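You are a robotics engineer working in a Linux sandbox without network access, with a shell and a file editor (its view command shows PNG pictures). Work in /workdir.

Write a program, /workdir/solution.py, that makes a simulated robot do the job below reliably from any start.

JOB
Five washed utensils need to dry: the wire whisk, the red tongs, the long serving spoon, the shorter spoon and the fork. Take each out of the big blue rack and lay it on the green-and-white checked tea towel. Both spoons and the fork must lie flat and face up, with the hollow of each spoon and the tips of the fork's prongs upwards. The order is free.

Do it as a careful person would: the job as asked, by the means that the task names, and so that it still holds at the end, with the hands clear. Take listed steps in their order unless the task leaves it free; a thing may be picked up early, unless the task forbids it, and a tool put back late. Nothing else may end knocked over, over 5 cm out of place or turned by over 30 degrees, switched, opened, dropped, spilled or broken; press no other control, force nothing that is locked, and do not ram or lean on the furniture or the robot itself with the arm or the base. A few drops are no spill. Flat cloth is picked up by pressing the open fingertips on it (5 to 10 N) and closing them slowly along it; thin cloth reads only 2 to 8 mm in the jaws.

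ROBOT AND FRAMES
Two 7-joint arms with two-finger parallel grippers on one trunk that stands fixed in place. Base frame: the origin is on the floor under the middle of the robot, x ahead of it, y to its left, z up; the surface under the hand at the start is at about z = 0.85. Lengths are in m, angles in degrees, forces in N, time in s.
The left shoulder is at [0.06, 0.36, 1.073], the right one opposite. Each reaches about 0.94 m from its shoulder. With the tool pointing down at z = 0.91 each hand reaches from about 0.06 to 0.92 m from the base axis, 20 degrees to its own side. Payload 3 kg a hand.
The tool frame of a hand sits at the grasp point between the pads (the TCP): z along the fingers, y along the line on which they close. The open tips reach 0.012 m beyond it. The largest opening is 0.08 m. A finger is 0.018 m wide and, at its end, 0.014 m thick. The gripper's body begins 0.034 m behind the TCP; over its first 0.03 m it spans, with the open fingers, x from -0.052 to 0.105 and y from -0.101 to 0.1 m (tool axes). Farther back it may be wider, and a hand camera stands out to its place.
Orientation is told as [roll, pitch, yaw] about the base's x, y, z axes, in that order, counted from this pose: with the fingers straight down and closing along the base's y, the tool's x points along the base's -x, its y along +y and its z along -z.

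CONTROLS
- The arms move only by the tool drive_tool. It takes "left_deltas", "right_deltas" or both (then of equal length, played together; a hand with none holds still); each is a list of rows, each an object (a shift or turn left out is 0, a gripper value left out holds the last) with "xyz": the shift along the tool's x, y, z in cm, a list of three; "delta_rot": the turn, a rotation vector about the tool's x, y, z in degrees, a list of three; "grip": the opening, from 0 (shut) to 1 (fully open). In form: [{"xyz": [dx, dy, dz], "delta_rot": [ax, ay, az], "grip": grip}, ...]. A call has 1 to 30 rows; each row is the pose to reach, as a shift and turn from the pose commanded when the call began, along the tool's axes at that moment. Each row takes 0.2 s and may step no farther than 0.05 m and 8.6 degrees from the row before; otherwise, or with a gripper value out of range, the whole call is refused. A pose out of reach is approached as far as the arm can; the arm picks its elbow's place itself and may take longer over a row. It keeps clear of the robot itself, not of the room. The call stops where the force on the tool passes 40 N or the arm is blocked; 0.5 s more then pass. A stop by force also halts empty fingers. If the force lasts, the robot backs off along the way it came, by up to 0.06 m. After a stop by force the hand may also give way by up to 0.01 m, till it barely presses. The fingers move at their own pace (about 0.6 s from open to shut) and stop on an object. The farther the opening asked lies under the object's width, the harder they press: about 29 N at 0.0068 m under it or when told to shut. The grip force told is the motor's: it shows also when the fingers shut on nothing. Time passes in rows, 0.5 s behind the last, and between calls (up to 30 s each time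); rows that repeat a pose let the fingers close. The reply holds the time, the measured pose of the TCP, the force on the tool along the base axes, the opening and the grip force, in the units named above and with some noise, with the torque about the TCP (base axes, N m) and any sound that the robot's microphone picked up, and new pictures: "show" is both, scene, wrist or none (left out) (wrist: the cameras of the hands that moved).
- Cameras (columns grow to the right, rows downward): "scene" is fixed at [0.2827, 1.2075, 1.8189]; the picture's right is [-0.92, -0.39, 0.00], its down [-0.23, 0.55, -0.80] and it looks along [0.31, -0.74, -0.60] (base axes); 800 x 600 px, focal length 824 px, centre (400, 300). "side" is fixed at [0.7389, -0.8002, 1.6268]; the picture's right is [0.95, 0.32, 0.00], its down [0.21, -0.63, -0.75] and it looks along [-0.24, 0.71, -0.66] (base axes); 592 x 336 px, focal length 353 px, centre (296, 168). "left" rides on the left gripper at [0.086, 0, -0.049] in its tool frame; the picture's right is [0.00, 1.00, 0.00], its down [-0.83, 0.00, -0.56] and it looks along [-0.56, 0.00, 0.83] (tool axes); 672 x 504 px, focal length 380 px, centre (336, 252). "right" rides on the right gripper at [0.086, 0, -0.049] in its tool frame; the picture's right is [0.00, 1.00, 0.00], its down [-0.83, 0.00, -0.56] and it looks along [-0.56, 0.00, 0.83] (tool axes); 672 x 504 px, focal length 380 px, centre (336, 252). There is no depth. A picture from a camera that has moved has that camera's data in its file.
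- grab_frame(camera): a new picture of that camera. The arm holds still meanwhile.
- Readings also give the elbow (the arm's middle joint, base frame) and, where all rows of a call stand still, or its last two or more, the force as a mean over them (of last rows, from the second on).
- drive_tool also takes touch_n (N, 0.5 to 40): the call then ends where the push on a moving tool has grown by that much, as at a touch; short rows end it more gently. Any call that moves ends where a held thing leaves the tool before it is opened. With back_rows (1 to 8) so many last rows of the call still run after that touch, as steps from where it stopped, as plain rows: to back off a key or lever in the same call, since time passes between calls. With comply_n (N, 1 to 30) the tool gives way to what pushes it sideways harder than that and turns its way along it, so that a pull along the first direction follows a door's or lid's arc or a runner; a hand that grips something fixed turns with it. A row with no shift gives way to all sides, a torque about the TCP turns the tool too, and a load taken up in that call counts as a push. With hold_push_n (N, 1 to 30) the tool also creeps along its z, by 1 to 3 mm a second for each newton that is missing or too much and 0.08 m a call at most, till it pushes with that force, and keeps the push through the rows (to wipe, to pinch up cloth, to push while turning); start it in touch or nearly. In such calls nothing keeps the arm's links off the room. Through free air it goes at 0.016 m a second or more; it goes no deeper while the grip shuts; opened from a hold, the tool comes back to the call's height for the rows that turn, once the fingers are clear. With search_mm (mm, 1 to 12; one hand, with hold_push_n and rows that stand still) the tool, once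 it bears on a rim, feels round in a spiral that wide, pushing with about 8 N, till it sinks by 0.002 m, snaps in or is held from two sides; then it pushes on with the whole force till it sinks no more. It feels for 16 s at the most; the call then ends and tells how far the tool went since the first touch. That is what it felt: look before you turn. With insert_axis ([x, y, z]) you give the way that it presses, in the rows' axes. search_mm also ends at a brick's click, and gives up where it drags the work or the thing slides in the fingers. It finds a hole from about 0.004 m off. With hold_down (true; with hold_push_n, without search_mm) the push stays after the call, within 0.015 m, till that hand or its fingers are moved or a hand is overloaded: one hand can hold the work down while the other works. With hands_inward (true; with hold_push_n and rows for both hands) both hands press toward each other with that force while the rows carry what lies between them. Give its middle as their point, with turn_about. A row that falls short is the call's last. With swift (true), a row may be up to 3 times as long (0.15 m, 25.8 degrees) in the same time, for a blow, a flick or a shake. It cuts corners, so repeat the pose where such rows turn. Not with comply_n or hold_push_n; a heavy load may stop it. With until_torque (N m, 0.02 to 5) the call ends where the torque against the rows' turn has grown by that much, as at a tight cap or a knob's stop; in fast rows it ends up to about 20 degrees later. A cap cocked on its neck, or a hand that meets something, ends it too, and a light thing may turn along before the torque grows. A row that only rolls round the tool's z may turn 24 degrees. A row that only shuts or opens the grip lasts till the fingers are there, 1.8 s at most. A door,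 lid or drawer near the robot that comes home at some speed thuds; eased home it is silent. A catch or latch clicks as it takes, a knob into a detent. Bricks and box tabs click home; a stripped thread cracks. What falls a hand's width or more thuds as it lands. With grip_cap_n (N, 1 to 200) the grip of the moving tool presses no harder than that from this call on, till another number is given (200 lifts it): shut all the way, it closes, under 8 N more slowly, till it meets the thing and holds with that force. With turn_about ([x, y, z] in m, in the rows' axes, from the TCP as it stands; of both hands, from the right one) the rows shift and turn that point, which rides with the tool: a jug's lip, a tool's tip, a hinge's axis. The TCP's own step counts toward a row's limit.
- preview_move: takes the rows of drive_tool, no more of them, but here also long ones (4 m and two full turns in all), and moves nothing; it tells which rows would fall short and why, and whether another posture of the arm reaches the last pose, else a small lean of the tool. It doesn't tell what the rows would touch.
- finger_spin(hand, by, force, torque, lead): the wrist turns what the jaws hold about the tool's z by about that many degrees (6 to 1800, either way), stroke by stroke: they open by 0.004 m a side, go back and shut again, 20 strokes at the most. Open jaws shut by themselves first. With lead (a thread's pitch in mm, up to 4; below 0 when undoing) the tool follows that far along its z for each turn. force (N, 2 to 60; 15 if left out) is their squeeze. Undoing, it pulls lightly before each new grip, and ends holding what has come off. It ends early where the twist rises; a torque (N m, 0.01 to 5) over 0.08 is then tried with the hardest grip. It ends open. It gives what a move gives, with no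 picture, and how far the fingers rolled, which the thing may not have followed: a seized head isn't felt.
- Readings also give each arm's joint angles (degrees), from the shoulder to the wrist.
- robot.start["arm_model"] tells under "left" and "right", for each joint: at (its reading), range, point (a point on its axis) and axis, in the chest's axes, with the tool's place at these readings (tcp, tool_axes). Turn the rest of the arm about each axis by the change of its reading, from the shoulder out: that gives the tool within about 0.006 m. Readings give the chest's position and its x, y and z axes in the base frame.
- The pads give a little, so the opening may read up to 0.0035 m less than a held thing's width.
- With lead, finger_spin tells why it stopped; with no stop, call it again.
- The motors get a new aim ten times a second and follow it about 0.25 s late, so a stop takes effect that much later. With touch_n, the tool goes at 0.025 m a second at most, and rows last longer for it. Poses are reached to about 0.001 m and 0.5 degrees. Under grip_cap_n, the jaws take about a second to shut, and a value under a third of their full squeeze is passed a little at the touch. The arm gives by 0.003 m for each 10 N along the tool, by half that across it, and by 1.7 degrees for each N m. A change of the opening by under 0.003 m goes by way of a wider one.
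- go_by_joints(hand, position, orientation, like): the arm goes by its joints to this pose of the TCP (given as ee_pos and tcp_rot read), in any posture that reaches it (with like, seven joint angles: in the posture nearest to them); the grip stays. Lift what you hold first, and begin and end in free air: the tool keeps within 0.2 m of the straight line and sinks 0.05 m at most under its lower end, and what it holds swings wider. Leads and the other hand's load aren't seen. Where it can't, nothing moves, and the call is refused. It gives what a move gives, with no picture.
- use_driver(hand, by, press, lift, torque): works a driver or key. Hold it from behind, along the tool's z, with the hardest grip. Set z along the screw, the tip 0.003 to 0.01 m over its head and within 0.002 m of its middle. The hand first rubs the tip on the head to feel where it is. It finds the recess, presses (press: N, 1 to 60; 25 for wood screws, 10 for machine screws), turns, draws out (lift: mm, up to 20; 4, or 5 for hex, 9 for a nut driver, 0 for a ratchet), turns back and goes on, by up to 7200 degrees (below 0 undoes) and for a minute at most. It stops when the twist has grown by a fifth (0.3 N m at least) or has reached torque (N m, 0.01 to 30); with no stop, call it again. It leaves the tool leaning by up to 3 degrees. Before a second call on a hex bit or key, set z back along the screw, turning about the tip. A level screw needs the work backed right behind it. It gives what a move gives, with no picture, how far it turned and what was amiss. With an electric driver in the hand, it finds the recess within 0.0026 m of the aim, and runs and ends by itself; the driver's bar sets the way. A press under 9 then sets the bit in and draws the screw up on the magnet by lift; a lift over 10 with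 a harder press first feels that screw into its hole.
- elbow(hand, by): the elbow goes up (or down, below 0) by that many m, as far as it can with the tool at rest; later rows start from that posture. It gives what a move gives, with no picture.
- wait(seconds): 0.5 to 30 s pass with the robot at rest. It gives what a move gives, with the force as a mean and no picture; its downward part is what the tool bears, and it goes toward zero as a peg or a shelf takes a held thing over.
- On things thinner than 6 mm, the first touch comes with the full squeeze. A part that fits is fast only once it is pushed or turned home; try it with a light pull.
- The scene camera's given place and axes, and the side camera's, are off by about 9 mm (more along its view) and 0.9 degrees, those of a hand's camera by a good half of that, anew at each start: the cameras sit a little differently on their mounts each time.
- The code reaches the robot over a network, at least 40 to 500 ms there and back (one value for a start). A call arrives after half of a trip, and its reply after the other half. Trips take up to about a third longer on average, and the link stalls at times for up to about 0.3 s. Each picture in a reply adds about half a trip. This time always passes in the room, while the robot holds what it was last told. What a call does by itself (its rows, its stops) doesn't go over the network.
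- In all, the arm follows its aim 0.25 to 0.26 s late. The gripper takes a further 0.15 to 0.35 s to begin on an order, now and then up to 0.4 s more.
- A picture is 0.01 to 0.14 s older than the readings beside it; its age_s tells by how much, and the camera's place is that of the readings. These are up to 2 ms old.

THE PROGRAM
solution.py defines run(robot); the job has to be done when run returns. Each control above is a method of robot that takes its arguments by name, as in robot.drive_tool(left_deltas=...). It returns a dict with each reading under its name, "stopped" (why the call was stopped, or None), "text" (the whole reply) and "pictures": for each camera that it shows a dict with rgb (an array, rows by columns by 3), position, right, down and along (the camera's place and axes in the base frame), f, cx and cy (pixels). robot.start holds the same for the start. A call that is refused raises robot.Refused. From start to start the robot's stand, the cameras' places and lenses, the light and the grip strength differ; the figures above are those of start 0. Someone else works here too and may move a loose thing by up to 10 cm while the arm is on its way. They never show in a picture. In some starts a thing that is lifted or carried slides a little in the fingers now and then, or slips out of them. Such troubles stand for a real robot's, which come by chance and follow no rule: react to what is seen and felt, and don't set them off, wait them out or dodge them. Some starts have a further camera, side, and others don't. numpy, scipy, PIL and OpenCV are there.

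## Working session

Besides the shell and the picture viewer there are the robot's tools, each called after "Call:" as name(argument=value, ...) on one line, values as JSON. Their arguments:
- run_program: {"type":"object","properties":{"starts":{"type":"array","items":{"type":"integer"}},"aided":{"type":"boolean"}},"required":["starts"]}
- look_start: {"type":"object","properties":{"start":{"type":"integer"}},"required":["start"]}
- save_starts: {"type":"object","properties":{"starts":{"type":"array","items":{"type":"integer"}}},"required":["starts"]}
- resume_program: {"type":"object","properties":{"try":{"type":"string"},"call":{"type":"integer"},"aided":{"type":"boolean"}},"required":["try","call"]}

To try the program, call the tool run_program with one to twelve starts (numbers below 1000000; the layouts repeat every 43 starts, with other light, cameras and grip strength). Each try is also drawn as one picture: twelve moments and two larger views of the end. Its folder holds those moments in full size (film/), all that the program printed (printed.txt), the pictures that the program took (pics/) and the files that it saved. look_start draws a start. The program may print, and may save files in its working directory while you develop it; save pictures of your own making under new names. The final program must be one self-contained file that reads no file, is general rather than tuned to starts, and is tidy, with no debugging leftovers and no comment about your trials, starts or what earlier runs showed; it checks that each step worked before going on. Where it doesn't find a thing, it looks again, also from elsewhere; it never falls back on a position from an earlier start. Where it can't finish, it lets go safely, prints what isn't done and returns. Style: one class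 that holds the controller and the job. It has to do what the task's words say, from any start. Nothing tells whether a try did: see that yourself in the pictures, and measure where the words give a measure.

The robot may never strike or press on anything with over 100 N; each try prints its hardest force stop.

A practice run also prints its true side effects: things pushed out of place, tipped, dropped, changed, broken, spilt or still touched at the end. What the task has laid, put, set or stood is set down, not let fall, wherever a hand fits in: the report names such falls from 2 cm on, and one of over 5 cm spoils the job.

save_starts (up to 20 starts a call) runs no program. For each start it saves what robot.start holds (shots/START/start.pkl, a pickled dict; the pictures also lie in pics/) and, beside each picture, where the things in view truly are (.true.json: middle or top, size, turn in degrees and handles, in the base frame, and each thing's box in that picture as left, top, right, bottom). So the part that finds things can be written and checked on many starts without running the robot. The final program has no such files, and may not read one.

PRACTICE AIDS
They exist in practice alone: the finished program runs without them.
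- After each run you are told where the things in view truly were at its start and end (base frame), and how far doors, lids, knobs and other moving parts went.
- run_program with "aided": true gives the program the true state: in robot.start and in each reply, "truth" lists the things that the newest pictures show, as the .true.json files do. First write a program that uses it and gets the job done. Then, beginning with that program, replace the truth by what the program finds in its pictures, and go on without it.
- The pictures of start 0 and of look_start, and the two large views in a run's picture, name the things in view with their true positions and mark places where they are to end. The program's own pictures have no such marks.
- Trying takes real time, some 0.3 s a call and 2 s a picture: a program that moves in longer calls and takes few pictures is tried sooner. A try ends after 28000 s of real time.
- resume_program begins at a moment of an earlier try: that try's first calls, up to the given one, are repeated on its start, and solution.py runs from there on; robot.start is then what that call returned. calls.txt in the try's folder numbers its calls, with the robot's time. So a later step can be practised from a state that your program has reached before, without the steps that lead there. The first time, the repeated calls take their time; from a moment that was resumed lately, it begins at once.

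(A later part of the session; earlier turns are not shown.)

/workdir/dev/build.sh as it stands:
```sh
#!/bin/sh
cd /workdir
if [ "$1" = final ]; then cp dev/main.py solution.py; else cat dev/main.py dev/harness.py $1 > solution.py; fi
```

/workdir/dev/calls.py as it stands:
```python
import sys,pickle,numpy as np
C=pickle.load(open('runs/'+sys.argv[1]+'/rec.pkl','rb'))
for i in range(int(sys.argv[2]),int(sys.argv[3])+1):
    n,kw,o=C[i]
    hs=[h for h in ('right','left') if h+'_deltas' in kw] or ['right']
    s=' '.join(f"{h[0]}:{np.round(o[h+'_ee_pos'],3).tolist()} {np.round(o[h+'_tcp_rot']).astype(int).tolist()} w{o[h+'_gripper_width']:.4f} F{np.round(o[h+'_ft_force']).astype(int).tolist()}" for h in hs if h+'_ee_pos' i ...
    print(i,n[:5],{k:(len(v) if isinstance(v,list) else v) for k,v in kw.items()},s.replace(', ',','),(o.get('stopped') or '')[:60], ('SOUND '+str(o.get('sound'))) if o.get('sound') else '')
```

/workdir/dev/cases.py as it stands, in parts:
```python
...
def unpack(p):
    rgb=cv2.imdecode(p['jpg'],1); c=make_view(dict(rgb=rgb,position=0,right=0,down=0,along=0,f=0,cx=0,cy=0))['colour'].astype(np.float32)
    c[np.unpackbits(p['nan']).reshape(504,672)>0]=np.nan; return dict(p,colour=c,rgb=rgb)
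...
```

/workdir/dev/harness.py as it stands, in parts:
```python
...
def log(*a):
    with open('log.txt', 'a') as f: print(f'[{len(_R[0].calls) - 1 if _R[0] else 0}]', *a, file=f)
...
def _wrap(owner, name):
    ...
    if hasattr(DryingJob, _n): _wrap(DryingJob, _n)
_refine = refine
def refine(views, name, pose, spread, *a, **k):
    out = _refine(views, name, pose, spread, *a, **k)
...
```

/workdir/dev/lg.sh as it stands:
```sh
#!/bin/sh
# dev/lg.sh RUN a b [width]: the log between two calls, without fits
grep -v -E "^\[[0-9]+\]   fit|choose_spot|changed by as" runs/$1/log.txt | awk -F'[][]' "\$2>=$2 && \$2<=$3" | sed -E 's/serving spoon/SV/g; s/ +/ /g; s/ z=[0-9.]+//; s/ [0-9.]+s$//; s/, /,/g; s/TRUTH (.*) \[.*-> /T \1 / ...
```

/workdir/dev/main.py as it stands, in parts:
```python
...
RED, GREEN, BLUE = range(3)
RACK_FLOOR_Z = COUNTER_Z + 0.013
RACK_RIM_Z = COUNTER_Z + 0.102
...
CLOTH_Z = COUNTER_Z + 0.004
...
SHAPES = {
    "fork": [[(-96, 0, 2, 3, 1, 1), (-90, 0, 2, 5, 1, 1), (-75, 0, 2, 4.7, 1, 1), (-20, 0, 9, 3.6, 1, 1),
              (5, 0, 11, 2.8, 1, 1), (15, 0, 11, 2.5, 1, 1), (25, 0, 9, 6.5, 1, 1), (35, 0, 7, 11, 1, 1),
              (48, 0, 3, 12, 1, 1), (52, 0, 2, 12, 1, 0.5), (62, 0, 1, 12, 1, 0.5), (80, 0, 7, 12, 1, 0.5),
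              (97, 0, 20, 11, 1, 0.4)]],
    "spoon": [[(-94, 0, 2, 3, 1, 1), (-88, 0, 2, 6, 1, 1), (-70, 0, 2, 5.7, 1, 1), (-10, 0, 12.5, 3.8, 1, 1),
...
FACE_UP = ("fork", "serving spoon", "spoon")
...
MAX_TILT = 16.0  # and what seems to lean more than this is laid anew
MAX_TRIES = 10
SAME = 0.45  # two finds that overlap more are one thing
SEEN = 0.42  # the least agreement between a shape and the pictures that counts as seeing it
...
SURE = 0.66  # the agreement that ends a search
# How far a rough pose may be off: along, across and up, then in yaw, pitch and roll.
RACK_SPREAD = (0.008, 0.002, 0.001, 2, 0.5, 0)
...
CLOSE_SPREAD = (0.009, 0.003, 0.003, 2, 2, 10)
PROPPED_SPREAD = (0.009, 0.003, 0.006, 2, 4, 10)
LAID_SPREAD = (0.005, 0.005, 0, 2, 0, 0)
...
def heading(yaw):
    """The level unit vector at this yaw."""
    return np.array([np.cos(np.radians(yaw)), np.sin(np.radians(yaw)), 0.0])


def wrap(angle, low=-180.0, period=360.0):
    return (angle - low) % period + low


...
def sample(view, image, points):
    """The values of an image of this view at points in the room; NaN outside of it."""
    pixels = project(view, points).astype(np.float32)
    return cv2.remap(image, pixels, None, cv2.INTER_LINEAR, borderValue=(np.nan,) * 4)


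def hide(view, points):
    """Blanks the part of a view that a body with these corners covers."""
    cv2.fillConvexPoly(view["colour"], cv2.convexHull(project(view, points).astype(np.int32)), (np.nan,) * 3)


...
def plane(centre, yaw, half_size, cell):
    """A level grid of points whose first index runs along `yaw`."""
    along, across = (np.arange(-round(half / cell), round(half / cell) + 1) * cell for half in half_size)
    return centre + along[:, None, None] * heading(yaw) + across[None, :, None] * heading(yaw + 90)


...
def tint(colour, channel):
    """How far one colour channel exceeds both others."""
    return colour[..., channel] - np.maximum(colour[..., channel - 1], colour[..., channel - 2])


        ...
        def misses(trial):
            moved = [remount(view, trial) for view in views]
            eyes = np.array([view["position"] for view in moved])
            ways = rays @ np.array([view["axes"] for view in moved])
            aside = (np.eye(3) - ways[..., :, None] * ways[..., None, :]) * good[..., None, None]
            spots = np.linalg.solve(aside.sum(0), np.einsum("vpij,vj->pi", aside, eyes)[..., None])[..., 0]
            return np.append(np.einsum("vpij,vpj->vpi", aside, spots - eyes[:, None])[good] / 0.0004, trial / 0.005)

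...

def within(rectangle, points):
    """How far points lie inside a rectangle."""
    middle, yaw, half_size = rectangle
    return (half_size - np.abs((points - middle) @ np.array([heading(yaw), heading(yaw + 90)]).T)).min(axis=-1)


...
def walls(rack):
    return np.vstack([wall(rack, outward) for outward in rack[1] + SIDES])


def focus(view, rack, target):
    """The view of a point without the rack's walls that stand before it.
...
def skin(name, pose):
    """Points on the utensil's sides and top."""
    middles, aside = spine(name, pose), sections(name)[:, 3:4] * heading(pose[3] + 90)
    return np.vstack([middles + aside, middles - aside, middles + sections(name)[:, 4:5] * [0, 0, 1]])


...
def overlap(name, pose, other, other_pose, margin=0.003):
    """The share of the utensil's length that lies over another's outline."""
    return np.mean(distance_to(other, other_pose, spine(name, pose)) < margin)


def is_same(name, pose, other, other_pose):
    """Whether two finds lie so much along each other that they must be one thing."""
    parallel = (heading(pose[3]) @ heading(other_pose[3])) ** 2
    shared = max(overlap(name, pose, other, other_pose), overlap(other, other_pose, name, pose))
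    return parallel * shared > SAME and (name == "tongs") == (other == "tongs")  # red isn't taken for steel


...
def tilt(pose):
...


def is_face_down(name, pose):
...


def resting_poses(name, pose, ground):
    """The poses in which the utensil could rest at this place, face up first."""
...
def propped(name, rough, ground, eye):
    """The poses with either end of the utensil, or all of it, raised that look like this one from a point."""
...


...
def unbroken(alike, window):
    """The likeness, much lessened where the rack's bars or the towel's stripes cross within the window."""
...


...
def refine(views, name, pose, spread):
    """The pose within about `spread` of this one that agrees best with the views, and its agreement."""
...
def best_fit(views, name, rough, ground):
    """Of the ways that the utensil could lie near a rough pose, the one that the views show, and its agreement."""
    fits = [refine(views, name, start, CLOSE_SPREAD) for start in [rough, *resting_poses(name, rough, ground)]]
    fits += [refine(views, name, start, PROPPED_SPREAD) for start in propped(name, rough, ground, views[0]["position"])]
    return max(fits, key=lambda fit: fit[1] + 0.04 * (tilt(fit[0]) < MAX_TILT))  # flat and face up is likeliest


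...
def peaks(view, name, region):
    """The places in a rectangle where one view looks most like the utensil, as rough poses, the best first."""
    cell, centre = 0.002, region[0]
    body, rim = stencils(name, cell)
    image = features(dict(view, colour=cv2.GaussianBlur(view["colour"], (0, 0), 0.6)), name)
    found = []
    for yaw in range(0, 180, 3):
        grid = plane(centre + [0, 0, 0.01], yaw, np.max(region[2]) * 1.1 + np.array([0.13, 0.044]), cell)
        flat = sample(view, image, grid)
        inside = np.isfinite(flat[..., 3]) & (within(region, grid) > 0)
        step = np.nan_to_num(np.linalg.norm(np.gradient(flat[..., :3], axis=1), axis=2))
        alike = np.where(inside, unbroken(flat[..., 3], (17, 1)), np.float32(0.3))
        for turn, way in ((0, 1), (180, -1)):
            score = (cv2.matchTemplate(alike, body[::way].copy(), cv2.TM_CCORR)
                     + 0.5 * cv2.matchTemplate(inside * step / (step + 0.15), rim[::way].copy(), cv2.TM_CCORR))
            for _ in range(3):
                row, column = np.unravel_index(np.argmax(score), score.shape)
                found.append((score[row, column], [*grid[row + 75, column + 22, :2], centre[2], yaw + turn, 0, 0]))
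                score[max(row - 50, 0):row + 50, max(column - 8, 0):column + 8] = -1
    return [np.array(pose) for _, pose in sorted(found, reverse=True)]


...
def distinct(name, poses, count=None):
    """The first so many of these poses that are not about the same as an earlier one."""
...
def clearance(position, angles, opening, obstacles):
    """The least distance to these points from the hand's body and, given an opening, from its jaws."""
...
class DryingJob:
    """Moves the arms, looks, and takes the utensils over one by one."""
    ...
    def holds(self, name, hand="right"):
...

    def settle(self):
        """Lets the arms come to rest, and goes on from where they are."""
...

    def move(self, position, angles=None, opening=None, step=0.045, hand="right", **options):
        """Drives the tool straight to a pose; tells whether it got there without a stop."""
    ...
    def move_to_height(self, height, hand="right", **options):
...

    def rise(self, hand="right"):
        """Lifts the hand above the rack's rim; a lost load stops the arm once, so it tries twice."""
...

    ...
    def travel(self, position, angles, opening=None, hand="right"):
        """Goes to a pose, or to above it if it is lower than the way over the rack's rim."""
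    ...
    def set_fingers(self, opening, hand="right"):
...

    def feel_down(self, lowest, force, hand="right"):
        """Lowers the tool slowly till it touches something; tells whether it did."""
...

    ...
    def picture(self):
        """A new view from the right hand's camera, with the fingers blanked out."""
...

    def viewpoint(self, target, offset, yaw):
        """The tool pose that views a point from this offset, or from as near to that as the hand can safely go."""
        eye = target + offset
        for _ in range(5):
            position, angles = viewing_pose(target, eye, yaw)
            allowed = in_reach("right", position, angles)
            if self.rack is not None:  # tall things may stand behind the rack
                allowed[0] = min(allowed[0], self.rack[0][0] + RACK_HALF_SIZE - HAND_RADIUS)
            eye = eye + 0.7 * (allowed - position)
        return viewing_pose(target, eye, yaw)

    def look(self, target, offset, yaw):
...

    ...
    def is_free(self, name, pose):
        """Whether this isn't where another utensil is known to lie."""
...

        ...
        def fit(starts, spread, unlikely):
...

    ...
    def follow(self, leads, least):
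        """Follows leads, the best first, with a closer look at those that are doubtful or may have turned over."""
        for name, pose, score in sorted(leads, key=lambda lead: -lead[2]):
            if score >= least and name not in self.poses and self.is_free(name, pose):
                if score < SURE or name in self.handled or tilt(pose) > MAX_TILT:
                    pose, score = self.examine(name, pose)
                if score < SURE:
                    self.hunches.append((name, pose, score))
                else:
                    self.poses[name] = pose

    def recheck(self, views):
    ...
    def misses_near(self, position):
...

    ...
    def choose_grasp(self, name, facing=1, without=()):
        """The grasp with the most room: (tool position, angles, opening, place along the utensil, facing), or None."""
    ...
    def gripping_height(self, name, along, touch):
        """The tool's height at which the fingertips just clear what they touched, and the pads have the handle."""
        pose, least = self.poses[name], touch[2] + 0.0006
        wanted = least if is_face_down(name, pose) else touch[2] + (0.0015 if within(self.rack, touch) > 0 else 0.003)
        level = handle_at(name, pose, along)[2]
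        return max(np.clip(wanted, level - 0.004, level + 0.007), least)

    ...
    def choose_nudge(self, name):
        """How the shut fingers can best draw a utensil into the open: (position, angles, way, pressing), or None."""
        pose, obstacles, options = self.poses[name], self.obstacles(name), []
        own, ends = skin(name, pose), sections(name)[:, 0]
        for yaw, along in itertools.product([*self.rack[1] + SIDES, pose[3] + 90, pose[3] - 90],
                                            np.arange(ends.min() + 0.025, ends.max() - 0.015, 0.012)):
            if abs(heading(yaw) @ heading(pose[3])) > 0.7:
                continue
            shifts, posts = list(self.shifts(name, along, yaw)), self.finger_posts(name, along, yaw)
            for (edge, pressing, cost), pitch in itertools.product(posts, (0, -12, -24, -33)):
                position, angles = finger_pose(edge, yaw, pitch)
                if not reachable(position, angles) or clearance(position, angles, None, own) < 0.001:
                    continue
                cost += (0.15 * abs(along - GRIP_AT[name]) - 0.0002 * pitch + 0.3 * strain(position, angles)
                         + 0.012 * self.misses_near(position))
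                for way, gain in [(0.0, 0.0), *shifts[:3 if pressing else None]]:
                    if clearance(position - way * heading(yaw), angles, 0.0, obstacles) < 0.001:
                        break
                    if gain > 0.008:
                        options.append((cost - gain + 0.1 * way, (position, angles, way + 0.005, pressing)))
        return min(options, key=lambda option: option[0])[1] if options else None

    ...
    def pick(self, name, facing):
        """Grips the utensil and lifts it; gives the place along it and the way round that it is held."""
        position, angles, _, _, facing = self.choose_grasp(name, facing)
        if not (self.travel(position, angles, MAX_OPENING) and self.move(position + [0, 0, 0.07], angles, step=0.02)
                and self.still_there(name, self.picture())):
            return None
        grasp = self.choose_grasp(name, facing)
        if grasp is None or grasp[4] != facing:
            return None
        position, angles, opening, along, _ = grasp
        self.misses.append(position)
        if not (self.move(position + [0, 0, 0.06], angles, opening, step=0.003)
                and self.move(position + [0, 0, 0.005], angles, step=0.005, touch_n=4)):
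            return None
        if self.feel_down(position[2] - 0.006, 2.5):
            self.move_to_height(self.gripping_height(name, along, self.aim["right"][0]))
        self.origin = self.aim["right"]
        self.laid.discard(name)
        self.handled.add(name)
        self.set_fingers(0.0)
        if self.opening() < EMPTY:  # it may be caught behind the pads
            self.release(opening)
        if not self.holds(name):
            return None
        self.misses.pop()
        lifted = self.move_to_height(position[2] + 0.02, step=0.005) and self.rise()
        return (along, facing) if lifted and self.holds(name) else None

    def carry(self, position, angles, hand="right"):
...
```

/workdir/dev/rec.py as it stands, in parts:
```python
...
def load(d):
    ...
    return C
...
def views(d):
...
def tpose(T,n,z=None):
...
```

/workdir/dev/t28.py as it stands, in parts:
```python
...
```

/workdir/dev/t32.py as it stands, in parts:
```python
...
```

View /workdir/dev/v.png

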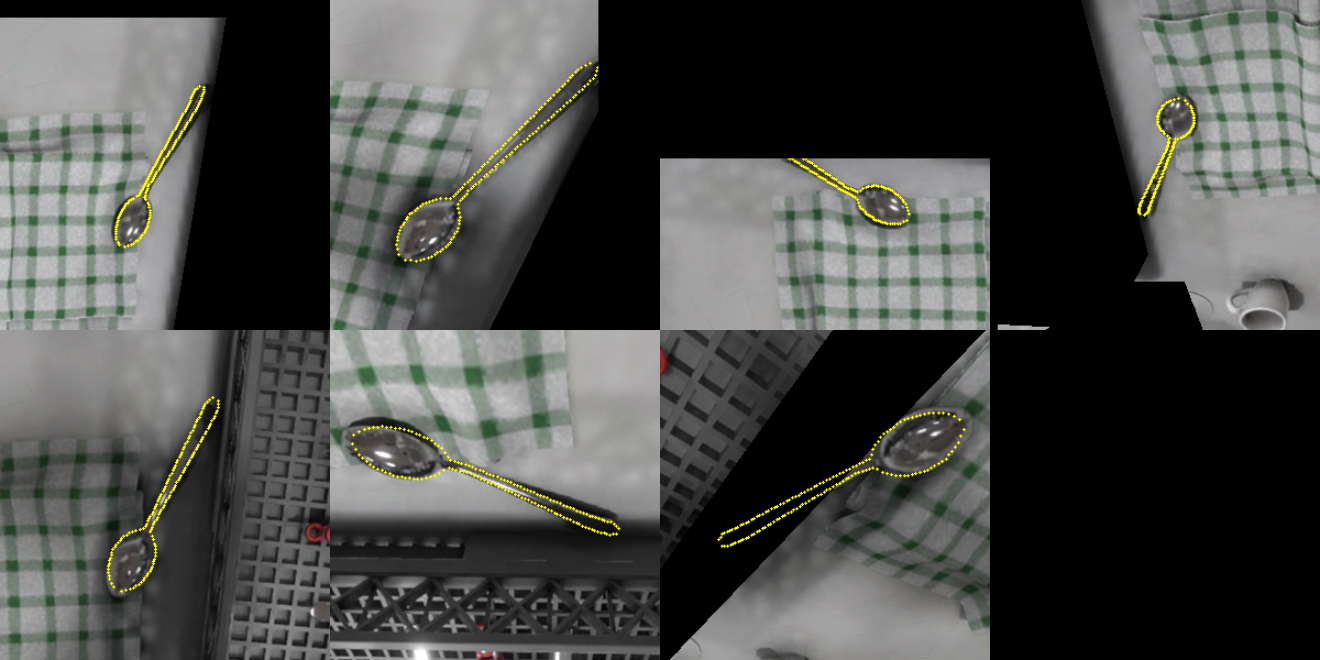

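```bash
cd /workdir; grep -l cases2 dev/*.py; ls /tmp/cases2 | tr '\n' ' '; cat dev/cases2.py 2>/dev/null || cat dev/t28.py
```

```text
dev/cases2.py
dev/t29.py
dev/t31.py
dev/t34.py
014_start13.pkl 014_start16.pkl 014_start17.pkl 014_start3.pkl 015_start18.pkl 015_start19.pkl 017_start20.pkl 017_start21.pkl 017_start22.pkl 019_start27.pkl 019_start28.pkl 019_start29.pkl 019_start30.pkl 019_start31.pkl 019_start32.pkl 019_start33.pkl 019_start34.pkl 019_start35.pkl 022_start35.pkl 023_start18.pkl 023_start22.pkl 023_start3.pkl 023_start30.pkl 023_start35.pkl 023_start36.pkl 026_start11.pkl 026_start18.pkl 026_start22.pkl 026_start3.pkl 026_start35.pkl 026_start39.pkl 026_start40.pkl 026_start41.pkl # cache of recorded searches (one missing utensil each)
import sys,glob,os; sys.path.insert(0,'dev')
from cases import *
for d in sys.argv[1:]:
    if not os.path.exists(d+'/rec.pkl'): continue
    V,info=views(d); N=pickle.load(open(d+'/notes.pkl','rb')); out=[]; seen=set(); rack=info['rack']
    if rack is None: continue
    for call,kind,_,found in N:
        if kind!='search' or call<32: continue
        vs=[v for v in V if v['call']<call][-2:]; T=vs[-1]['truth']
        if any(n not in T for n in SHAPES): continue
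        in_rack=within(rack,vs[0]['position'])>0.03 and within(rack,vs[1]['position'])>0.03
        if in_rack: vs=vs[::-1]
        for name in SHAPES:
            t=T[name]; c=np.array(t['centre']); home=abs(wrap(t['yaw']+90))<3 and t['tilt']<3
            laid=[n for n in N if n[0]<call and n[1] in('glance','inspect') and name in n[3] and np.linalg.norm(n[3][name][:2]-c[:2])<0.02 and within(rack,c)<0 and t['tilt']<20]
            if home or laid: continue
            key=(name,*np.round(c[:2]/0.02).astype(int),in_rack,round(np.degrees(np.arctan2(*vs[0]['axes'][0][:2]))/60))
            if key in seen: continue
            seen.add(key); out.append(dict(run=d[5:],call=call,name=name,T=T,in_rack=in_rack,rack=rack,towel=info['towel'],views=[pack(v) for v in vs]))
    os.makedirs('/tmp/cases2',exist_ok=True); pickle.dump(out,open('/tmp/cases2/'+d[5:]+'.pkl','wb')); print(d[5:],len(out),end='; ')
```

```bash
cd /workdir; export OMP_NUM_THREADS=1; (python3 dev/cases2.py runs/028_* runs/031_* > /tmp/a.txt 2>&1 &) ; python3 dev/cases2.py runs/030_* runs/034_*; sleep 5; cat /tmp/a.txt
cat > dev/t42.py <<'E'
# rank of the true pose among the proposals: t42.py module[:dict] ...
import sys,glob,time,importlib; sys.path.insert(0,'dev')
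from cases import *
cv2.setNumThreads(1)
C=[c for f in sorted(glob.glob('/tmp/cases2/*.pkl')) for c in pickle.load(open(f,'rb'))]
C=[c for c in C if not c['in_rack'] and within(c['rack'],np.array(c['T'][c['name']]['centre']))<0]
per={}; D=[]
for c in C:
    k=(c['run'],c['name']); per[k]=per.get(k,0)+1
    if per[k]<=2: D.append(c)
for arg in sys.argv[1:]:
    mod,_,sets=arg.partition(':'); M=importlib.import_module(mod); vars(M).update(eval(sets or '{}')); out=[]; t0=time.process_time()
    for c in D:
        name,T,rack,towel=c['name'],c['T'],c['rack'],c['towel']; vs=[M.focus(unpack(v),rack,towel[0]) for v in c['views']]; t=tpose(T,name); r=99
        for v in vs:
            hide(v,walls(rack))
            for n in SHAPES:
                if n not in (name,'tongs') and within(rack,tpose(T,n)[:3])<0: hide(v,skin(n,tpose(T,n)))
            pk=distinct(name,M.peaks(v,name,(*towel[:2],towel[2]+0.08)),25)
            r=min([r]+[i for i,q in enumerate(pk) if np.linalg.norm(q[:2]-t[:2])<0.035 and abs(wrap(q[3]-t[3]))<12])
        out.append((r,f"{c['run'][1:3]}_{c['run'][9:]}:{c['call']}{name[:2]}"))
    R=np.array([r for r,_ in out]); print(arg,len(R),'top1',(R<1).sum(),'top3',(R<3).sum(),'top7',(R<7).sum(),'top25',(R<25).sum(),' '.join(f'{t}={r}' for r,t in out if r>=4),f'{time.process_time()-t0:.0f}s',flush=True)
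E
python3 dev/t42.py main
```

```text
030_start14 35; 030_start18 11; 030_start24 4; 030_start27 4; 030_start31 2; 030_start35 15; 030_start42 5; 030_start5 6; 034_start14 11; 034_start22 16; 034_start26 5; 034_start3 10; 034_start35 19; 034_start39 13; 028_start11 18; 028_start14 32; 028_start18 8; 028_start22 4; 028_start26 3; 028_start35 4; 028_start39 3; 028_start7 3; 031_start18 0; 031_start26 3; 031_start30 1; 031_start34 4; 031_start4 0; 031_start41 1; main 62 top1 35 top3 38 top7 47 top25 54 14_16:234se=4 15_18:379sp=4 15_18:468sp=6 23_18:251se=20 23_18:283se=99 26_35:184se=99 28_14:229fo=18 28_14:373fo=99 28_14:453to=99 28_14:566to=4 30_14:257to=13 30_14:299to=4 30_42:208wh=99 34_22:148sp=16 34_22:179sp=18 34_35:448fo=99 34_35:448sp=99 34_35:448wh=10 34_35:487fo=16 34_35:487sp=99 214s
```

```bash
cd /workdir; export OMP_NUM_THREADS=1; python3 - <<'E'
s=open('dev/main.py').read()
s=s.replace("""        alike = np.where(inside, unbroken(flat[..., 3], (17, 1)), np.float32(0.3))
""","""        shade = cv2.morphologyEx(np.nan_to_num(flat[..., 1]), cv2.MORPH_BLACKHAT, np.ones((1, KER)))
        dark = np.minimum(shade / SAT, 1) if name != "tongs" else np.float32(1)
        alike = np.where(inside, unbroken(flat[..., 3] * (1 - W + W * dark), (17, 1)), np.float32(OUT))
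""")
s+="\nW=0.5;SAT=0.6;KER=35;OUT=0.3\n"
open('dev/ma.py','w').write(s)
E
(python3 dev/t42.py "ma:dict(W=0.6)" "ma:dict(W=0.6,SAT=0.35)" > /tmp/a.txt 2>&1 &) ; python3 dev/t42.py "ma:dict(W=1.0)" "ma:dict(W=1.0,OUT=0.15,SAT=0.35)"; sleep 8; cat /tmp/a.txt
```

```text
ma:dict(W=1.0) 62 top1 33 top3 43 top7 53 top25 56 15_19:251se=4 15_19:347se=7 23_3:244sp=6 23_3:275sp=4 23_35:391sp=4 23_35:451sp=4 23_35:511se=8 28_14:229fo=6 28_14:373fo=99 28_14:453to=99 28_14:566to=4 30_14:257to=13 30_14:299to=4 30_5:236wh=5 34_35:448fo=99 34_35:448sp=99 34_35:487fo=99 34_35:487sp=99 225s
ma:dict(W=1.0,OUT=0.15,SAT=0.35) 62 top1 36 top3 45 top7 52 top25 56 23_3:244sp=8 23_35:391sp=4 23_35:511se=7 28_14:229fo=4 28_14:373fo=99 28_14:453to=99 28_14:566to=99 30_14:257to=11 30_14:299to=4 34_35:448fo=99 34_35:448sp=99 34_35:487fo=7 34_35:487sp=99 222s
ma:dict(W=0.6) 62 top1 39 top3 47 top7 53 top25 55 23_18:283se=6 23_35:511se=10 28_14:229fo=4 28_14:373fo=99 28_14:453to=99 28_14:566to=4 30_14:257to=13 30_14:299to=4 30_42:208wh=99 30_5:236wh=6 34_35:448fo=99 34_35:448sp=99 34_35:487fo=99 34_35:487sp=99 227s
ma:dict(W=0.6,SAT=0.35) 62 top1 42 top3 48 top7 54 top25 57 23_18:283se=6 23_35:511se=8 28_14:229fo=4 28_14:373fo=99 28_14:453to=99 28_14:566to=4 30_14:257to=13 30_14:299to=4 34_35:448fo=99 34_35:448sp=99 34_35:487fo=8 34_35:487sp=99 221s
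```

```bash
cd /workdir
cat > dev/t43.py <<'E'
import sys; sys.path.insert(0,'dev')
from cases import *
N=pickle.load(open('runs/034_start22/notes.pkl','rb'))
P=[n[3] for n in N if n[1]=='search' and n[0]==217][0]
w=P['whisk'][0]
for p in (P['spoon'][0],np.array([0.6391,-0.4838,0.9023,98.2,0.1,217.6]),np.array([0.6345,-0.5036,0.8804,274.5,7.5,166.6])):
    print(overlap('spoon',p,'whisk',w),overlap('whisk',w,'spoon',p),(heading(p[3])@heading(w[3]))**2,is_same('spoon',p,'whisk',w))
print(w)
E
python3 dev/t43.py; sh dev/lg.sh 034_start22 225 330 165 | grep -v -E "set_down|glance"
```

```text
0.32894736842105265 0.22522522522522523 0.9610314653229353 False
1.0 0.22522522522522523 0.9831786705257594 True
1.0 0.5585585585585585 0.9957176740456484 True
[  0.62788221  -0.47935752   0.86356623 270.7479126   -0.83118204
   0.        ]
[225] examine spoon 0.67 tilt 142/168 FALSE | [0.6436,-0.4972,0.8787,102.1,-7.3,180.] [0.6391,-0.4838,0.9023,98.2,0.1,217.6]
[237] pick (tongs -1) -> (-0.005 1) w=0.0117
[251] T tongs [0.48,0.021,0.874] 4.0 tilt 3
[252] T tongs [0.48,0.027,0.873] 6.0 tilt 3
[253] T tongs [0.48,0.027,0.867] 6.0 tilt 0
[272] pick (SV -1) -> (0.012 -1) w=0.0094
[291] choose_nudge (spoon) -> ([0.67,-0.54,0.904] [0.,0.,0.] 0.035 False) w=0.0801
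[297] T whisk [0.612,-0.479,0.89] -98.0 tilt 0
[298] nudge (spoon 0.035 False) -> None w=0.0001
[305] search spoon:0.66 whisk:0.89 | {spoon:[0.6236,-0.4962,0.877,93.7,-9.9,180.] whisk:[0.6105,-0.478,0.8637,262.6,-1.,0.]}
[311] search spoon:0.54 | {spoon:[0.4574,0.1109,0.8919,43.2,34.6,-3.8]}
[320] examine spoon 0.59 tilt 168/169 FALSE | [0.6236,-0.4962,0.877,93.7,-9.9,180.] [0.6166,-0.4727,0.9001,87.7,7.6,189.6]
[329] examine spoon 0.40 tilt 6/169 FALSE | [0.4574,0.1109,0.8919,43.2,34.6,-3.8] [0.4604,0.1235,0.8525,37.9,-1.1,6.1]
```

```bash
cd /workdir; export OMP_NUM_THREADS=1; python3 - <<'E'
s=open('dev/main.py').read()
def rep(a,b):
    global s
    assert s.count(a)==1,(s.count(a),a); s=s.replace(a,b)
rep("MAX_TRIES = 10\n","MAX_TRIES = 14\nTEST_LIFT = 0.03  # what is taken from the towel is first lifted this far, to see that the cloth stays behind\n")
rep("""        alike = np.where(inside, unbroken(flat[..., 3], (17, 1)), np.float32(0.3))
""","""        if name != "tongs" and centre[2] < RACK_FLOOR_Z:  # the counter is as colourless as steel, but lighter
            shade = cv2.morphologyEx(np.nan_to_num(flat[..., 1]), cv2.MORPH_BLACKHAT, np.ones((1, 35)))
            flat[..., 3] *= np.minimum(0.4 + 1.7 * shade, 1)
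        alike = np.where(inside, unbroken(flat[..., 3], (17, 1)), np.float32(0.3))
""")
rep("""    fits = [refine(views, name, start, CLOSE_SPREAD) for start in [rough, *resting_poses(name, rough, ground)]]
    fits += [refine(views, name, start, PROPPED_SPREAD) for start in propped(name, rough, ground, views[0]["position"])]
    return max(fits, key=lambda fit: fit[1] + 0.04 * (tilt(fit[0]) < MAX_TILT))  # flat and face up is likeliest
""","""    def merit(fit):
        return fit[1] + 0.04 * (tilt(fit[0]) < MAX_TILT)  # flat and face up is likeliest

    fits = [refine(views, name, start, CLOSE_SPREAD) for start in [rough, *resting_poses(name, rough, ground)]]
    fits += [refine(views, name, start, PROPPED_SPREAD) for start in propped(name, rough, ground, views[0]["position"])]
    other_way = resting_poses(name, max(fits, key=merit)[0] + [0, 0, 0, 180, 0, 0], ground)
    return max(fits + [refine(views, name, start, CLOSE_SPREAD) for start in other_way], key=merit)
""")
rep("""                if score < SURE:
                    self.hunches.append((name, pose, score))
                else:
                    self.poses[name] = pose
""","""                if score >= SURE and self.is_free(name, pose):
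                    self.poses[name] = pose
                else:
                    self.hunches.append((name, pose, score))
""")
rep("""def within(rectangle, points):""","""def cloth_change(views, point):
    \"\"\"How much the towel's pattern round a point differs between two views from one place: from 0 to about 1.\"\"\"
    grid = plane(np.array([*point[:2], CLOTH_Z]), 0.0, (0.06, 0.06), 0.002)
    greens = np.array([tint(sample(view, cv2.blur(view["colour"], (5, 5)), grid), GREEN) for view in views])
    before, after = greens[:, np.isfinite(greens).all(axis=0)].clip(0, 0.3)
    return np.var(before - after) / (np.var(before) + np.var(after) + 0.002) if len(before) else 0.0


def within(rectangle, points):""")
rep("""        wanted = least if is_face_down(name, pose) else touch[2] + (0.0015 if within(self.rack, touch) > 0 else 0.003)
""","""        gap = 0.0015 if within(self.rack, touch) > 0 else 0.003 if name in FACE_UP else 0.006  # cloth lies in waves
        wanted = least if is_face_down(name, pose) else touch[2] + gap
""")
rep("""                         + 0.012 * self.misses_near(position))
                for way""","""                         + 0.012 * self.misses_near(position)
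                         - 3 * min(clearance(position, angles, 0.0, obstacles), 0.004))
                for way""")
rep("""        if not (self.move(position + [0, 0, 0.06], angles, opening, step=0.003)
                and self.move(position + [0, 0, 0.005], angles, step=0.005, touch_n=4)):
            return None
        if self.feel_down(position[2] - 0.006, 2.5):
""","""        above, on_counter = position + [0, 0, TEST_LIFT], within(self.rack, position) < 0
        if not (self.move(position + [0, 0, 0.06], angles, opening, step=0.003)
                and self.move(above, angles, step=0.005, touch_n=4)):
            return None
        before = self.picture_past(name, 0.0) if on_counter else None
        if not self.move(position + [0, 0, 0.005], angles, step=0.005, touch_n=4):
            return None
        if self.feel_down(position[2] - 0.006, 2.5):
""")
rep("""        if not self.holds(name):
            return None
        self.misses.pop()
        lifted = self.move_to_height(position[2] + 0.02, step=0.005) and self.rise()
        return (along, facing) if lifted and self.holds(name) else None
""","""        if not (self.holds(name) and self.move(above, angles, step=0.005)):
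            return None
        if on_counter and cloth_change([before, self.picture_past(name, TEST_LIFT)], position) > DRAGGED:
            self.laid.add(name)  # it is put down again, and can stay if it lies well
            return None
        self.misses.pop()
        return (along, facing) if self.rise() and self.holds(name) else None
""")
rep("""    def viewpoint(self, target, offset, yaw):""","""    def picture_past(self, name, lift):
        \"\"\"A new view without the utensil, which has been lifted by so much.\"\"\"
        view = self.picture()
        hide(view, skin(name, self.poses[name] + [0, 0, lift, 0, 0, 0]))
        return view

    def viewpoint(self, target, offset, yaw):""")
rep("# How far a rough pose may be off","DRAGGED = 0.3  # the change in the towel's pattern which shows that it was pinched\n# How far a rough pose may be off")
open('dev/main.py','w').write(s)
h=open('dev/harness.py').read()
h=h.replace("_refine = refine\n","_wrap(None, 'cloth_change')\n_refine = refine\n")
open('dev/harness.py','w').write(h)
E
sh dev/build.sh; python3 -c "import solution"; cp dev/main_v12.py dev/mb.py; (nohup python3 dev/t27.py "c['name'] in FACE_UP" mb main > /tmp/t27.txt 2>&1 &); tail -3 runs/031_start26/calls.txt | cut -c1-100;  tail -2 runs/031_start4/calls.txt | cut -c1-100; sed -n 157,159p runs/034_start35/calls.txt | cut -c1-100
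```

```text
388 839.9 s wait
389 840.1 s grab_frame
390 844.8 s drive_tool
211 401.9 s grab_frame
212 406.8 s drive_tool
157 378.6 s grab_frame
158 385.5 s drive_tool
159 387.2 s drive_tool
```

Call:
resume_program(try="034_start35", call=157, aided=true)

```text
start 35: the program ran to its end; ended at 978 s after 279 calls; force stops 0; side effects: none; picture: runs/035_start35/film.png
truly, at the start (base frame, m): whisk middle [0.63, -0.43, 0.89], turned -90.0 degrees; checked tea towel middle [0.474, 0.05, 0.858]; tongs middle [0.575, -0.425, 0.878], turned -90.0 degrees; serving spoon middle [0.49, -0.43, 0.874], turned -90.0 degrees; spoon middle [0.42, -0.43, 0.872], turned -90.0 degrees; fork middle [0.35, -0.43, 0.874], turned -90.0 degrees; blue cup rack middle [0.49, -0.45, 0.901], turned -90.0 degrees; tumbler middle [0.79, 0.1, 0.896], turned -90.0 degrees; espresso cup middle [0.78, -0.05, 0.878], turned -110.0 degrees; mug middle [0.83, 0.252, 0.897], turned -90.0 degrees; milk pan middle [0.63, 0.49, 0.899], turned 90.0 degrees; wine glass middle [0.84, -0.16, 0.952], turned -90.0 degrees
truly, at the end (base frame, m): whisk middle [0.472, 0.064, 0.877], turned 5.0 degrees; checked tea towel middle [0.476, 0.052, 0.857]; tongs middle [0.483, -0.085, 0.867], turned -3.0 degrees; serving spoon middle [0.479, -0.032, 0.863], turned 9.0 degrees; spoon middle [0.493, 0.16, 0.861], turned -175.0 degrees; fork middle [0.433, 0.203, 0.863], turned -175.0 degrees; blue cup rack middle [0.49, -0.45, 0.901], turned -90.0 degrees; tea-stained mug middle [0.562, 0.61, 0.897], turned 85.0 degrees
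truly, parts that move: middle bench drawer slides from 0 (shut) to 400 (open) mm: 0 at the start, 0 to 0 on the way, 0 at the end; right bench drawer slides from 0 (shut) to 400 (open) mm: 0 at the start, 0 to 0 on the way, 0 at the end; left bench drawer slides from 0 (shut) to 400 (open) mm: 0 at the start, 0 to 0 on the way, 0 at the end; spray bottle trigger turns from 0 (shut) to 20 (open) degrees: -0 at the start, -0 to -0 on the way, -0 at the end
All five utensils lie on the towel.
```

Call:
resume_program(try="031_start4", call=212, aided=true)

```text
start 4: the program did not end by itself; ended at 1801 s after 527 calls; force stops 0; side effects: none; picture: runs/036_start4/film.png
truly, at the start (base frame, m): whisk middle [0.63, -0.48, 0.89], turned -90.0 degrees; checked tea towel middle [0.474, 0.0, 0.858]; tongs middle [0.575, -0.475, 0.878], turned -90.0 degrees; serving spoon middle [0.49, -0.48, 0.874], turned -90.0 degrees; spoon middle [0.42, -0.48, 0.872], turned -90.0 degrees; fork middle [0.35, -0.48, 0.874], turned -90.0 degrees; tumbler middle [0.79, 0.05, 0.896], turned -90.0 degrees; blue cup rack middle [0.49, -0.5, 0.901], turned -90.0 degrees; mug middle [0.83, 0.202, 0.897], turned -90.0 degrees; espresso cup middle [0.78, -0.1, 0.878], turned -110.0 degrees; milk pan middle [0.63, 0.44, 0.899], turned 90.0 degrees; wine glass middle [0.84, -0.21, 0.952], turned -90.0 degrees; red sink plug middle [0.96, 0.07, 0.866], turned -90.0 degrees
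truly, at the end (base frame, m): whisk middle [0.508, -0.1, 0.875], turned -162.0 degrees; checked tea towel middle [0.496, 0.016, 0.861]; tongs middle [0.468, 0.056, 0.881], turned -2.0 degrees; serving spoon middle [0.535, -0.029, 0.87], turned 15.0 degrees; spoon middle [0.53, 0.106, 0.86], turned 169.0 degrees; fork middle [0.533, 0.124, 0.862], turned -9.0 degrees; tea-stained mug middle [0.562, 0.56, 0.897], turned 85.0 degrees; middle bench drawer middle [0.418, 0.01, 0.713], slid to 0.0 (shut 0.0, open 0.4)
truly, parts that move: middle bench drawer slides from 0 (shut) to 400 (open) mm: 0 at the start, 0 to 0 on the way, 0 at the end; spray bottle trigger turns from 0 (shut) to 20 (open) degrees: -0 at the start, -0 to -0 on the way, -0 at the end; right bench drawer slides from 0 (shut) to 400 (open) mm: 0 at the start, 0 to 0 on the way, 0 at the end
Traceback (most recent call last):
  File "solution.py", line 1484, in run
    try: _run(rec)
         ~~~~^^^^^
  File "solution.py", line 1417, in run
    DryingJob(robot).run()
    ~~~~~~~~~~~~~~~~~~~~^^
  File "solution.py", line 1407, in run
    self.work()
    ~~~~~~~~~^^
  File "solution.py", line 1457, in inner
    try: out = fn(*a, **k)
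               ~~^^^^^^^^^
  File "solution.py", line 1400, in work
    self.survey()
    ~~~~~~~~~~~^^
  File "solution.py", line 948, in survey
    self.recheck(views)
    ~~~~~~~~~~~~^^^^^^^
  File "solution.py", line 934, in recheck
    self.map_towel(seen[0])
    ~~~~~~~~~~~~~~^^^^^^^^^
  File "solution.py", line 1457, in inner
    try: out = fn(*a, **k)
               ~~^^^^^^^^^
  File "solution.py", line 834, in map_towel
    views = [self.look(centre + aim * heading(out + 90),
             ~~~~~~~~~^^^^^^^^^^^^^^^^^^^^^^^^^^^^^^^^^^
  File "solution.py", line 814, in look
    self.travel(*self.viewpoint(target, offset, yaw), MAX_OPENING)
    ~~~~~~~~~~~^^^^^^^^^^^^^^^^^^^^^^^^^^^^^^^^^^^^^^^^^^^^^^^^^^^
  File "solution.py", line 718, in travel
    arrived = not self.twisted[hand] and self.move(above, angles, opening, hand=hand)
                                         ~~~~~~~~~^^^^^^^^^^^^^^^^^^^^^^^^^^^^^^^^^^^
  File "solution.py", line 670, in move
    self.state = self.robot.drive_tool(**{hand + "_deltas": rows}, **options)
                 ~~~~~~~~~~~~~~~~~~~~~^^^^^^^^^^^^^^^^^^^^^^^^^^^^^^^^^^^^^^^
  File "solution.py", line 1448, in call
    if out.get('clock', 0) > LIMIT[0]: raise KeyboardInterrupt('practice run too long')
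                                       ^^^^^^^^^^^^^^^^^^^^^^^^^^^^^^^^^^^^^^^^^^^^^^^^
KeyboardInterrupt: practice run too long
```

```bash
cd /workdir; cat /tmp/t27.txt | cut -c1-400; for r in 035_start35 036_start4; do echo == $r; sh dev/lg.sh $r 0 900 120 | grep -E "cloth_change|pick|towel|nudge \(|make_room|set_down|FALSE" | head -60; done
```

```text
mb 166 real; quartiles [0.69 0.75 0.84 0.94] lowest 26_22:184se=0.42 23_18:291se=0.44 15_18:407fo=0.50 22_35:447se=0.54 15_19:279fo=0.55 26_35:571se=0.56 22_35:370se=0.60 26_3:242se=0.64 19_31:274se=0.64
   wrong ['14_13:259sp 172/149 0.68', '22_35:370se 15/159 0.60', '26_35:145fo 21/0 0.77']
   63 false; highest 15_18:388sp=0.71 15_19:260sp=0.67 14_3:285fo=0.55 26_22:478se=0.52 26_35:192se=0.50 26_35:434se=0.48 19_34:240se=0.48 26_35:171se=0.48 26_35:161se=0.47
main 166 real; quartiles [0.69 0.75 0.84 0.94] lowest 26_22:184se=0.42 23_18:291se=0.44 15_18:407fo=0.50 22_35:447se=0.54 15_19:279fo=0.55 26_35:571se=0.56 22_35:370se=0.60 26_3:242se=0.64 19_31:274se=0.64
   wrong ['14_13:259sp 172/149 0.68', '22_35:370se 15/159 0.60', '26_35:145fo 21/0 0.77']
   63 false; highest 15_18:388sp=0.71 15_19:260sp=0.67 14_3:285fo=0.55 26_22:478se=0.52 26_35:192se=0.50 26_35:434se=0.48 19_34:240se=0.48 26_35:171se=0.48 26_35:161se=0.47
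== 035_start35
[18] map_towel () -> None ([0.474,0.055,0.854] 5.273 [0.137,0.191])[3.1176,2.544,-0.7024,-5.,-2.7,17.4]
[52] cloth_change () -> 0.033675436
[53] pick (fork -1) -> (-0.008 -1) w=0.0070
[65] set_down (fork right) -> True w=0.0179
[85] cloth_change () -> 0.009577931
[86] pick (spoon -1) -> (0 -1) w=0.0067
[98] set_down (spoon right) -> True w=0.0189
[118] cloth_change () -> 0.5272952
[118] pick (tongs 1) -> None w=0.0190
[165] pick (SV 1) -> None w=0.0340
[194] pick (SV 1) -> (0.012 1) w=0.0087
[208] set_down (SV right) -> True w=0.0222
[225] pick (whisk 1) -> (-0.045 1) w=0.0199
[239] set_down (whisk right) -> True w=0.0322
== 036_start4
[24] map_towel () -> None ([0.469,0.007,0.854] 6.567 [0.135,0.193])[-7.5975,-5.3606,4.0651,14.2,-0.8,-7.7]
[64] cloth_change () -> 0.058629163
[65] pick (fork 1) -> (-0.008 1) w=0.0066
[77] set_down (fork right) -> True w=0.0187
[97] cloth_change () -> 0.0038822656
[98] pick (spoon -1) -> (0 -1) w=0.0068
[110] set_down (spoon right) -> True w=0.0191
[130] cloth_change () -> 0
[131] T checked tea towel [0.478,0.001,0.872] 0 tilt 0
[131] pick (tongs 1) -> (-0.005 1) w=0.0133
[132] T checked tea towel [0.506,0.01,0.91] 0 tilt 0
[133] T checked tea towel [0.5,0.017,0.909] 0 tilt 0
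[134] T checked tea towel [0.495,0.02,0.877] 0 tilt 0
[151] set_down (tongs right) -> True w=0.0575
[159] pick (SV -1) -> None w=0.0803
[191] map_towel () -> None ([0.468,-0.018,0.854] -12.92 [0.134,0.152])[-7.5975,-5.3606,4.0651,14.2,-0.8,-7.7]
[201] examine fork 0.61 tilt 7/4 FALSE | [0.5015,-0.0371,0.8697,194.3,1.5,11.5] [0.4954,-0.0377,0.8697,193.9,2.1,-6.3]
[211] examine spoon 0.45 tilt 17/5 FALSE | [0.5046,0.0615,0.8793,211.8,-31.7,14.4] [0.5122,0.0622,0.865,208.6,-5.9,16.]
[221] examine SV 0.37 tilt 10/18 FALSE | [0.4668,0.0145,0.8496,184.4,4.3,-1.3] [0.4691,0.0171,0.848,186.4,7.7,6.4]
[244] examine SV 0.22 tilt 3/18 FALSE | [0.2805,-0.5477,0.8803,89.4,-5.9,180.] [0.2755,-0.5964,0.8566,270.8,-1.8,2.8]
[275] examine fork 0.46 tilt 125/4 FALSE | [0.4576,0.0316,0.8738,171.4,-0.2,-68.3] [0.4637,0.0295,0.8606,170.1,-5.5,-125
[284] examine spoon 0.48 tilt 143/5 FALSE | [0.5433,0.1284,0.8653,347.6,0.4,161.3] [0.545,0.1276,0.8655,347.1,1.8,143.2]
[294] examine fork 0.24 tilt 161/4 FALSE | [0.403,-0.7132,0.8888,184.,7.2,13.7] [0.3667,-0.731,0.8653,360.3,-4.7,161.5]
[304] examine SV 0.31 tilt 4/18 FALSE | [0.4288,-0.6682,0.862,178.5,0.4,0.] [0.41,-0.6758,0.8612,180.1,-0.1,-4.]
[314] pick (spoon -1) -> None w=0.0339
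[338] examine spoon 0.49 tilt 150/5 FALSE | [0.5478,0.0932,0.8819,199.9,-34.2,203.6] [0.5634,0.0953,0.8791,203.8,-28.3,1
[347] examine fork 0.44 tilt 12/4 FALSE | [0.4568,0.0095,0.8783,-0.4,-10.1,203.8] [0.4576,0.0097,0.8633,0.3,-1.,-11.5]
[357] examine spoon 0.34 tilt 15/5 FALSE | [0.2821,-0.5287,0.8841,269.4,14.8,13.9] [0.2809,-0.5235,0.8683,274.3,4.9,14.1
[388] examine spoon 0.42 tilt 144/5 FALSE | [0.4457,0.0551,0.889,194.8,-0.2,243.] [0.4452,0.0619,0.8746,372.9,-10.7,145.
[397] examine fork 0.20 tilt 15/4 FALSE | [0.5043,-0.7105,0.898,-4.7,8.8,157.1] [0.5014,-0.7197,0.8596,171.1,-3.9,-14.6]
[407] pick (fork 1) -> None w=0.0294
[431] examine fork 0.43 tilt 13/4 FALSE | [0.4135,0.0441,0.8546,193.9,-1.2,-2.5] [0.4299,0.046,0.8456,191.6,3.6,-12.1]
[448] examine fork 0.24 tilt 5/4 FALSE | [0.2805,-0.5587,0.9015,270.3,-0.8,149.8] [0.2732,-0.5383,0.8688,271.1,1.8,5.1]
[469] examine fork 0.47 tilt 58/4 FALSE | [0.4603,0.0319,0.8752,170.4,1.4,-62.6] [0.4708,0.0318,0.8848,169.6,5.4,-57.7]
[478] examine fork 0.32 tilt 4/4 FALSE | [0.5039,-0.7111,0.8969,-4.2,7.7,151.3] [0.5334,-0.7117,0.8709,178.2,3.2,3.]
[492] cloth_change () -> 0.3807364
[492] pick (fork 1) -> None w=0.0037
```

```bash
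cd /workdir; cat > dev/exp15.py <<'E'

# practice: how far must the tongs be squeezed to come along, and when do they pinch the towel
def _run(robot):
    job = DryingJob(robot); job.mount = np.array([-7.5975,-5.3606,4.0651,14.2,-0.8,-7.7]) / 1000
    job.rack = np.array([0.49, -0.5, RACK_RIM_Z]), 0, np.full(2, 0.25)
    job.look(np.array([0.47, 0.0, 0.85]), np.array([0, 0, 0.33]), 180)
    t = robot.truth['tongs']; pose = np.array([*(np.array(t['centre']) - 0.014 * heading(t['yaw'] + 90))[:2], 0.852, t['yaw'], 0, 0])
    pose, score = refine([job.picture()], 'tongs', pose, LAID_SPREAD); job.poses['tongs'] = pose; log(pose, score)
    position, angles, opening, along, _ = job.choose_grasp('tongs', 1)
    job.travel(position, angles, opening); job.move(position + [0, 0, 0.03], angles, step=0.02); job.picture()
    for width in (0.036, 0.03, 0.024, 0.018):
        job.move(position + [0, 0, 0.007], angles, step=0.005); job.set_fingers(width); job.settle()
        log(width, job.opening(), job.state['right_grip_force'])
        job.move(position + [0, 0, 0.03], angles, step=0.005); job.picture()
        log('  lifted', job.opening(), job.state['right_grip_force'], robot.truth['tongs']['centre'], robot.truth['tongs']['tilt'], robot.truth['checked tea towel']['centre'])
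        job.move(position + [0, 0, 0.007], angles, step=0.005); job.set_fingers(opening)
    job.rise()
E
sh dev/build.sh dev/exp15.py; python3 dev/t32.py 036_start4:123 036_start4:130 035_start35:111 035_start35:118; python3 dev/calls.py 036_start4 120 131 | cut -c1-120
```

```text
120 drive {'right_deltas': 6, 'touch_n': 4} r:[0.481,0.013,0.9] [0,15,-174] w0.0688 F[-1,0,1]  
121 wait {'seconds': 0.5} r:[0.481,0.013,0.9] [0,15,-174] w0.0688 F[0,0,0]  
122 grab_ {'camera': 'right'}   
123 drive {'right_deltas': 6, 'touch_n': 4} r:[0.483,0.013,0.873] [0,15,-174] w0.0688 F[0,-1,0]  
124 drive {'right_deltas': 12, 'touch_n': 2.5} r:[0.483,0.013,0.868] [0,15,-174] w0.0688 F[0,1,2] stopped in row 8 (righ
125 wait {'seconds': 0.5} r:[0.483,0.013,0.868] [0,15,-174] w0.0688 F[0,0,1]  
126 drive {'right_deltas': 1} r:[0.484,0.012,0.874] [0,15,-174] w0.0688 F[1,0,0]  
127 drive {'right_deltas': 2} r:[0.484,0.012,0.874] [0,15,-174] w0.0135 F[-1,0,0]  
128 drive {'right_deltas': 5} r:[0.481,0.012,0.899] [0,15,-174] w0.0135 F[0,1,-1]  
129 wait {'seconds': 0.5} r:[0.481,0.012,0.899] [0,15,-174] w0.0135 F[0,0,-1]  
130 grab_ {'camera': 'right'}   
131 drive {'right_deltas': 5} r:[0.483,0.014,1.021] [0,15,-173] w0.0133 F[0,-1,-3]  
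```

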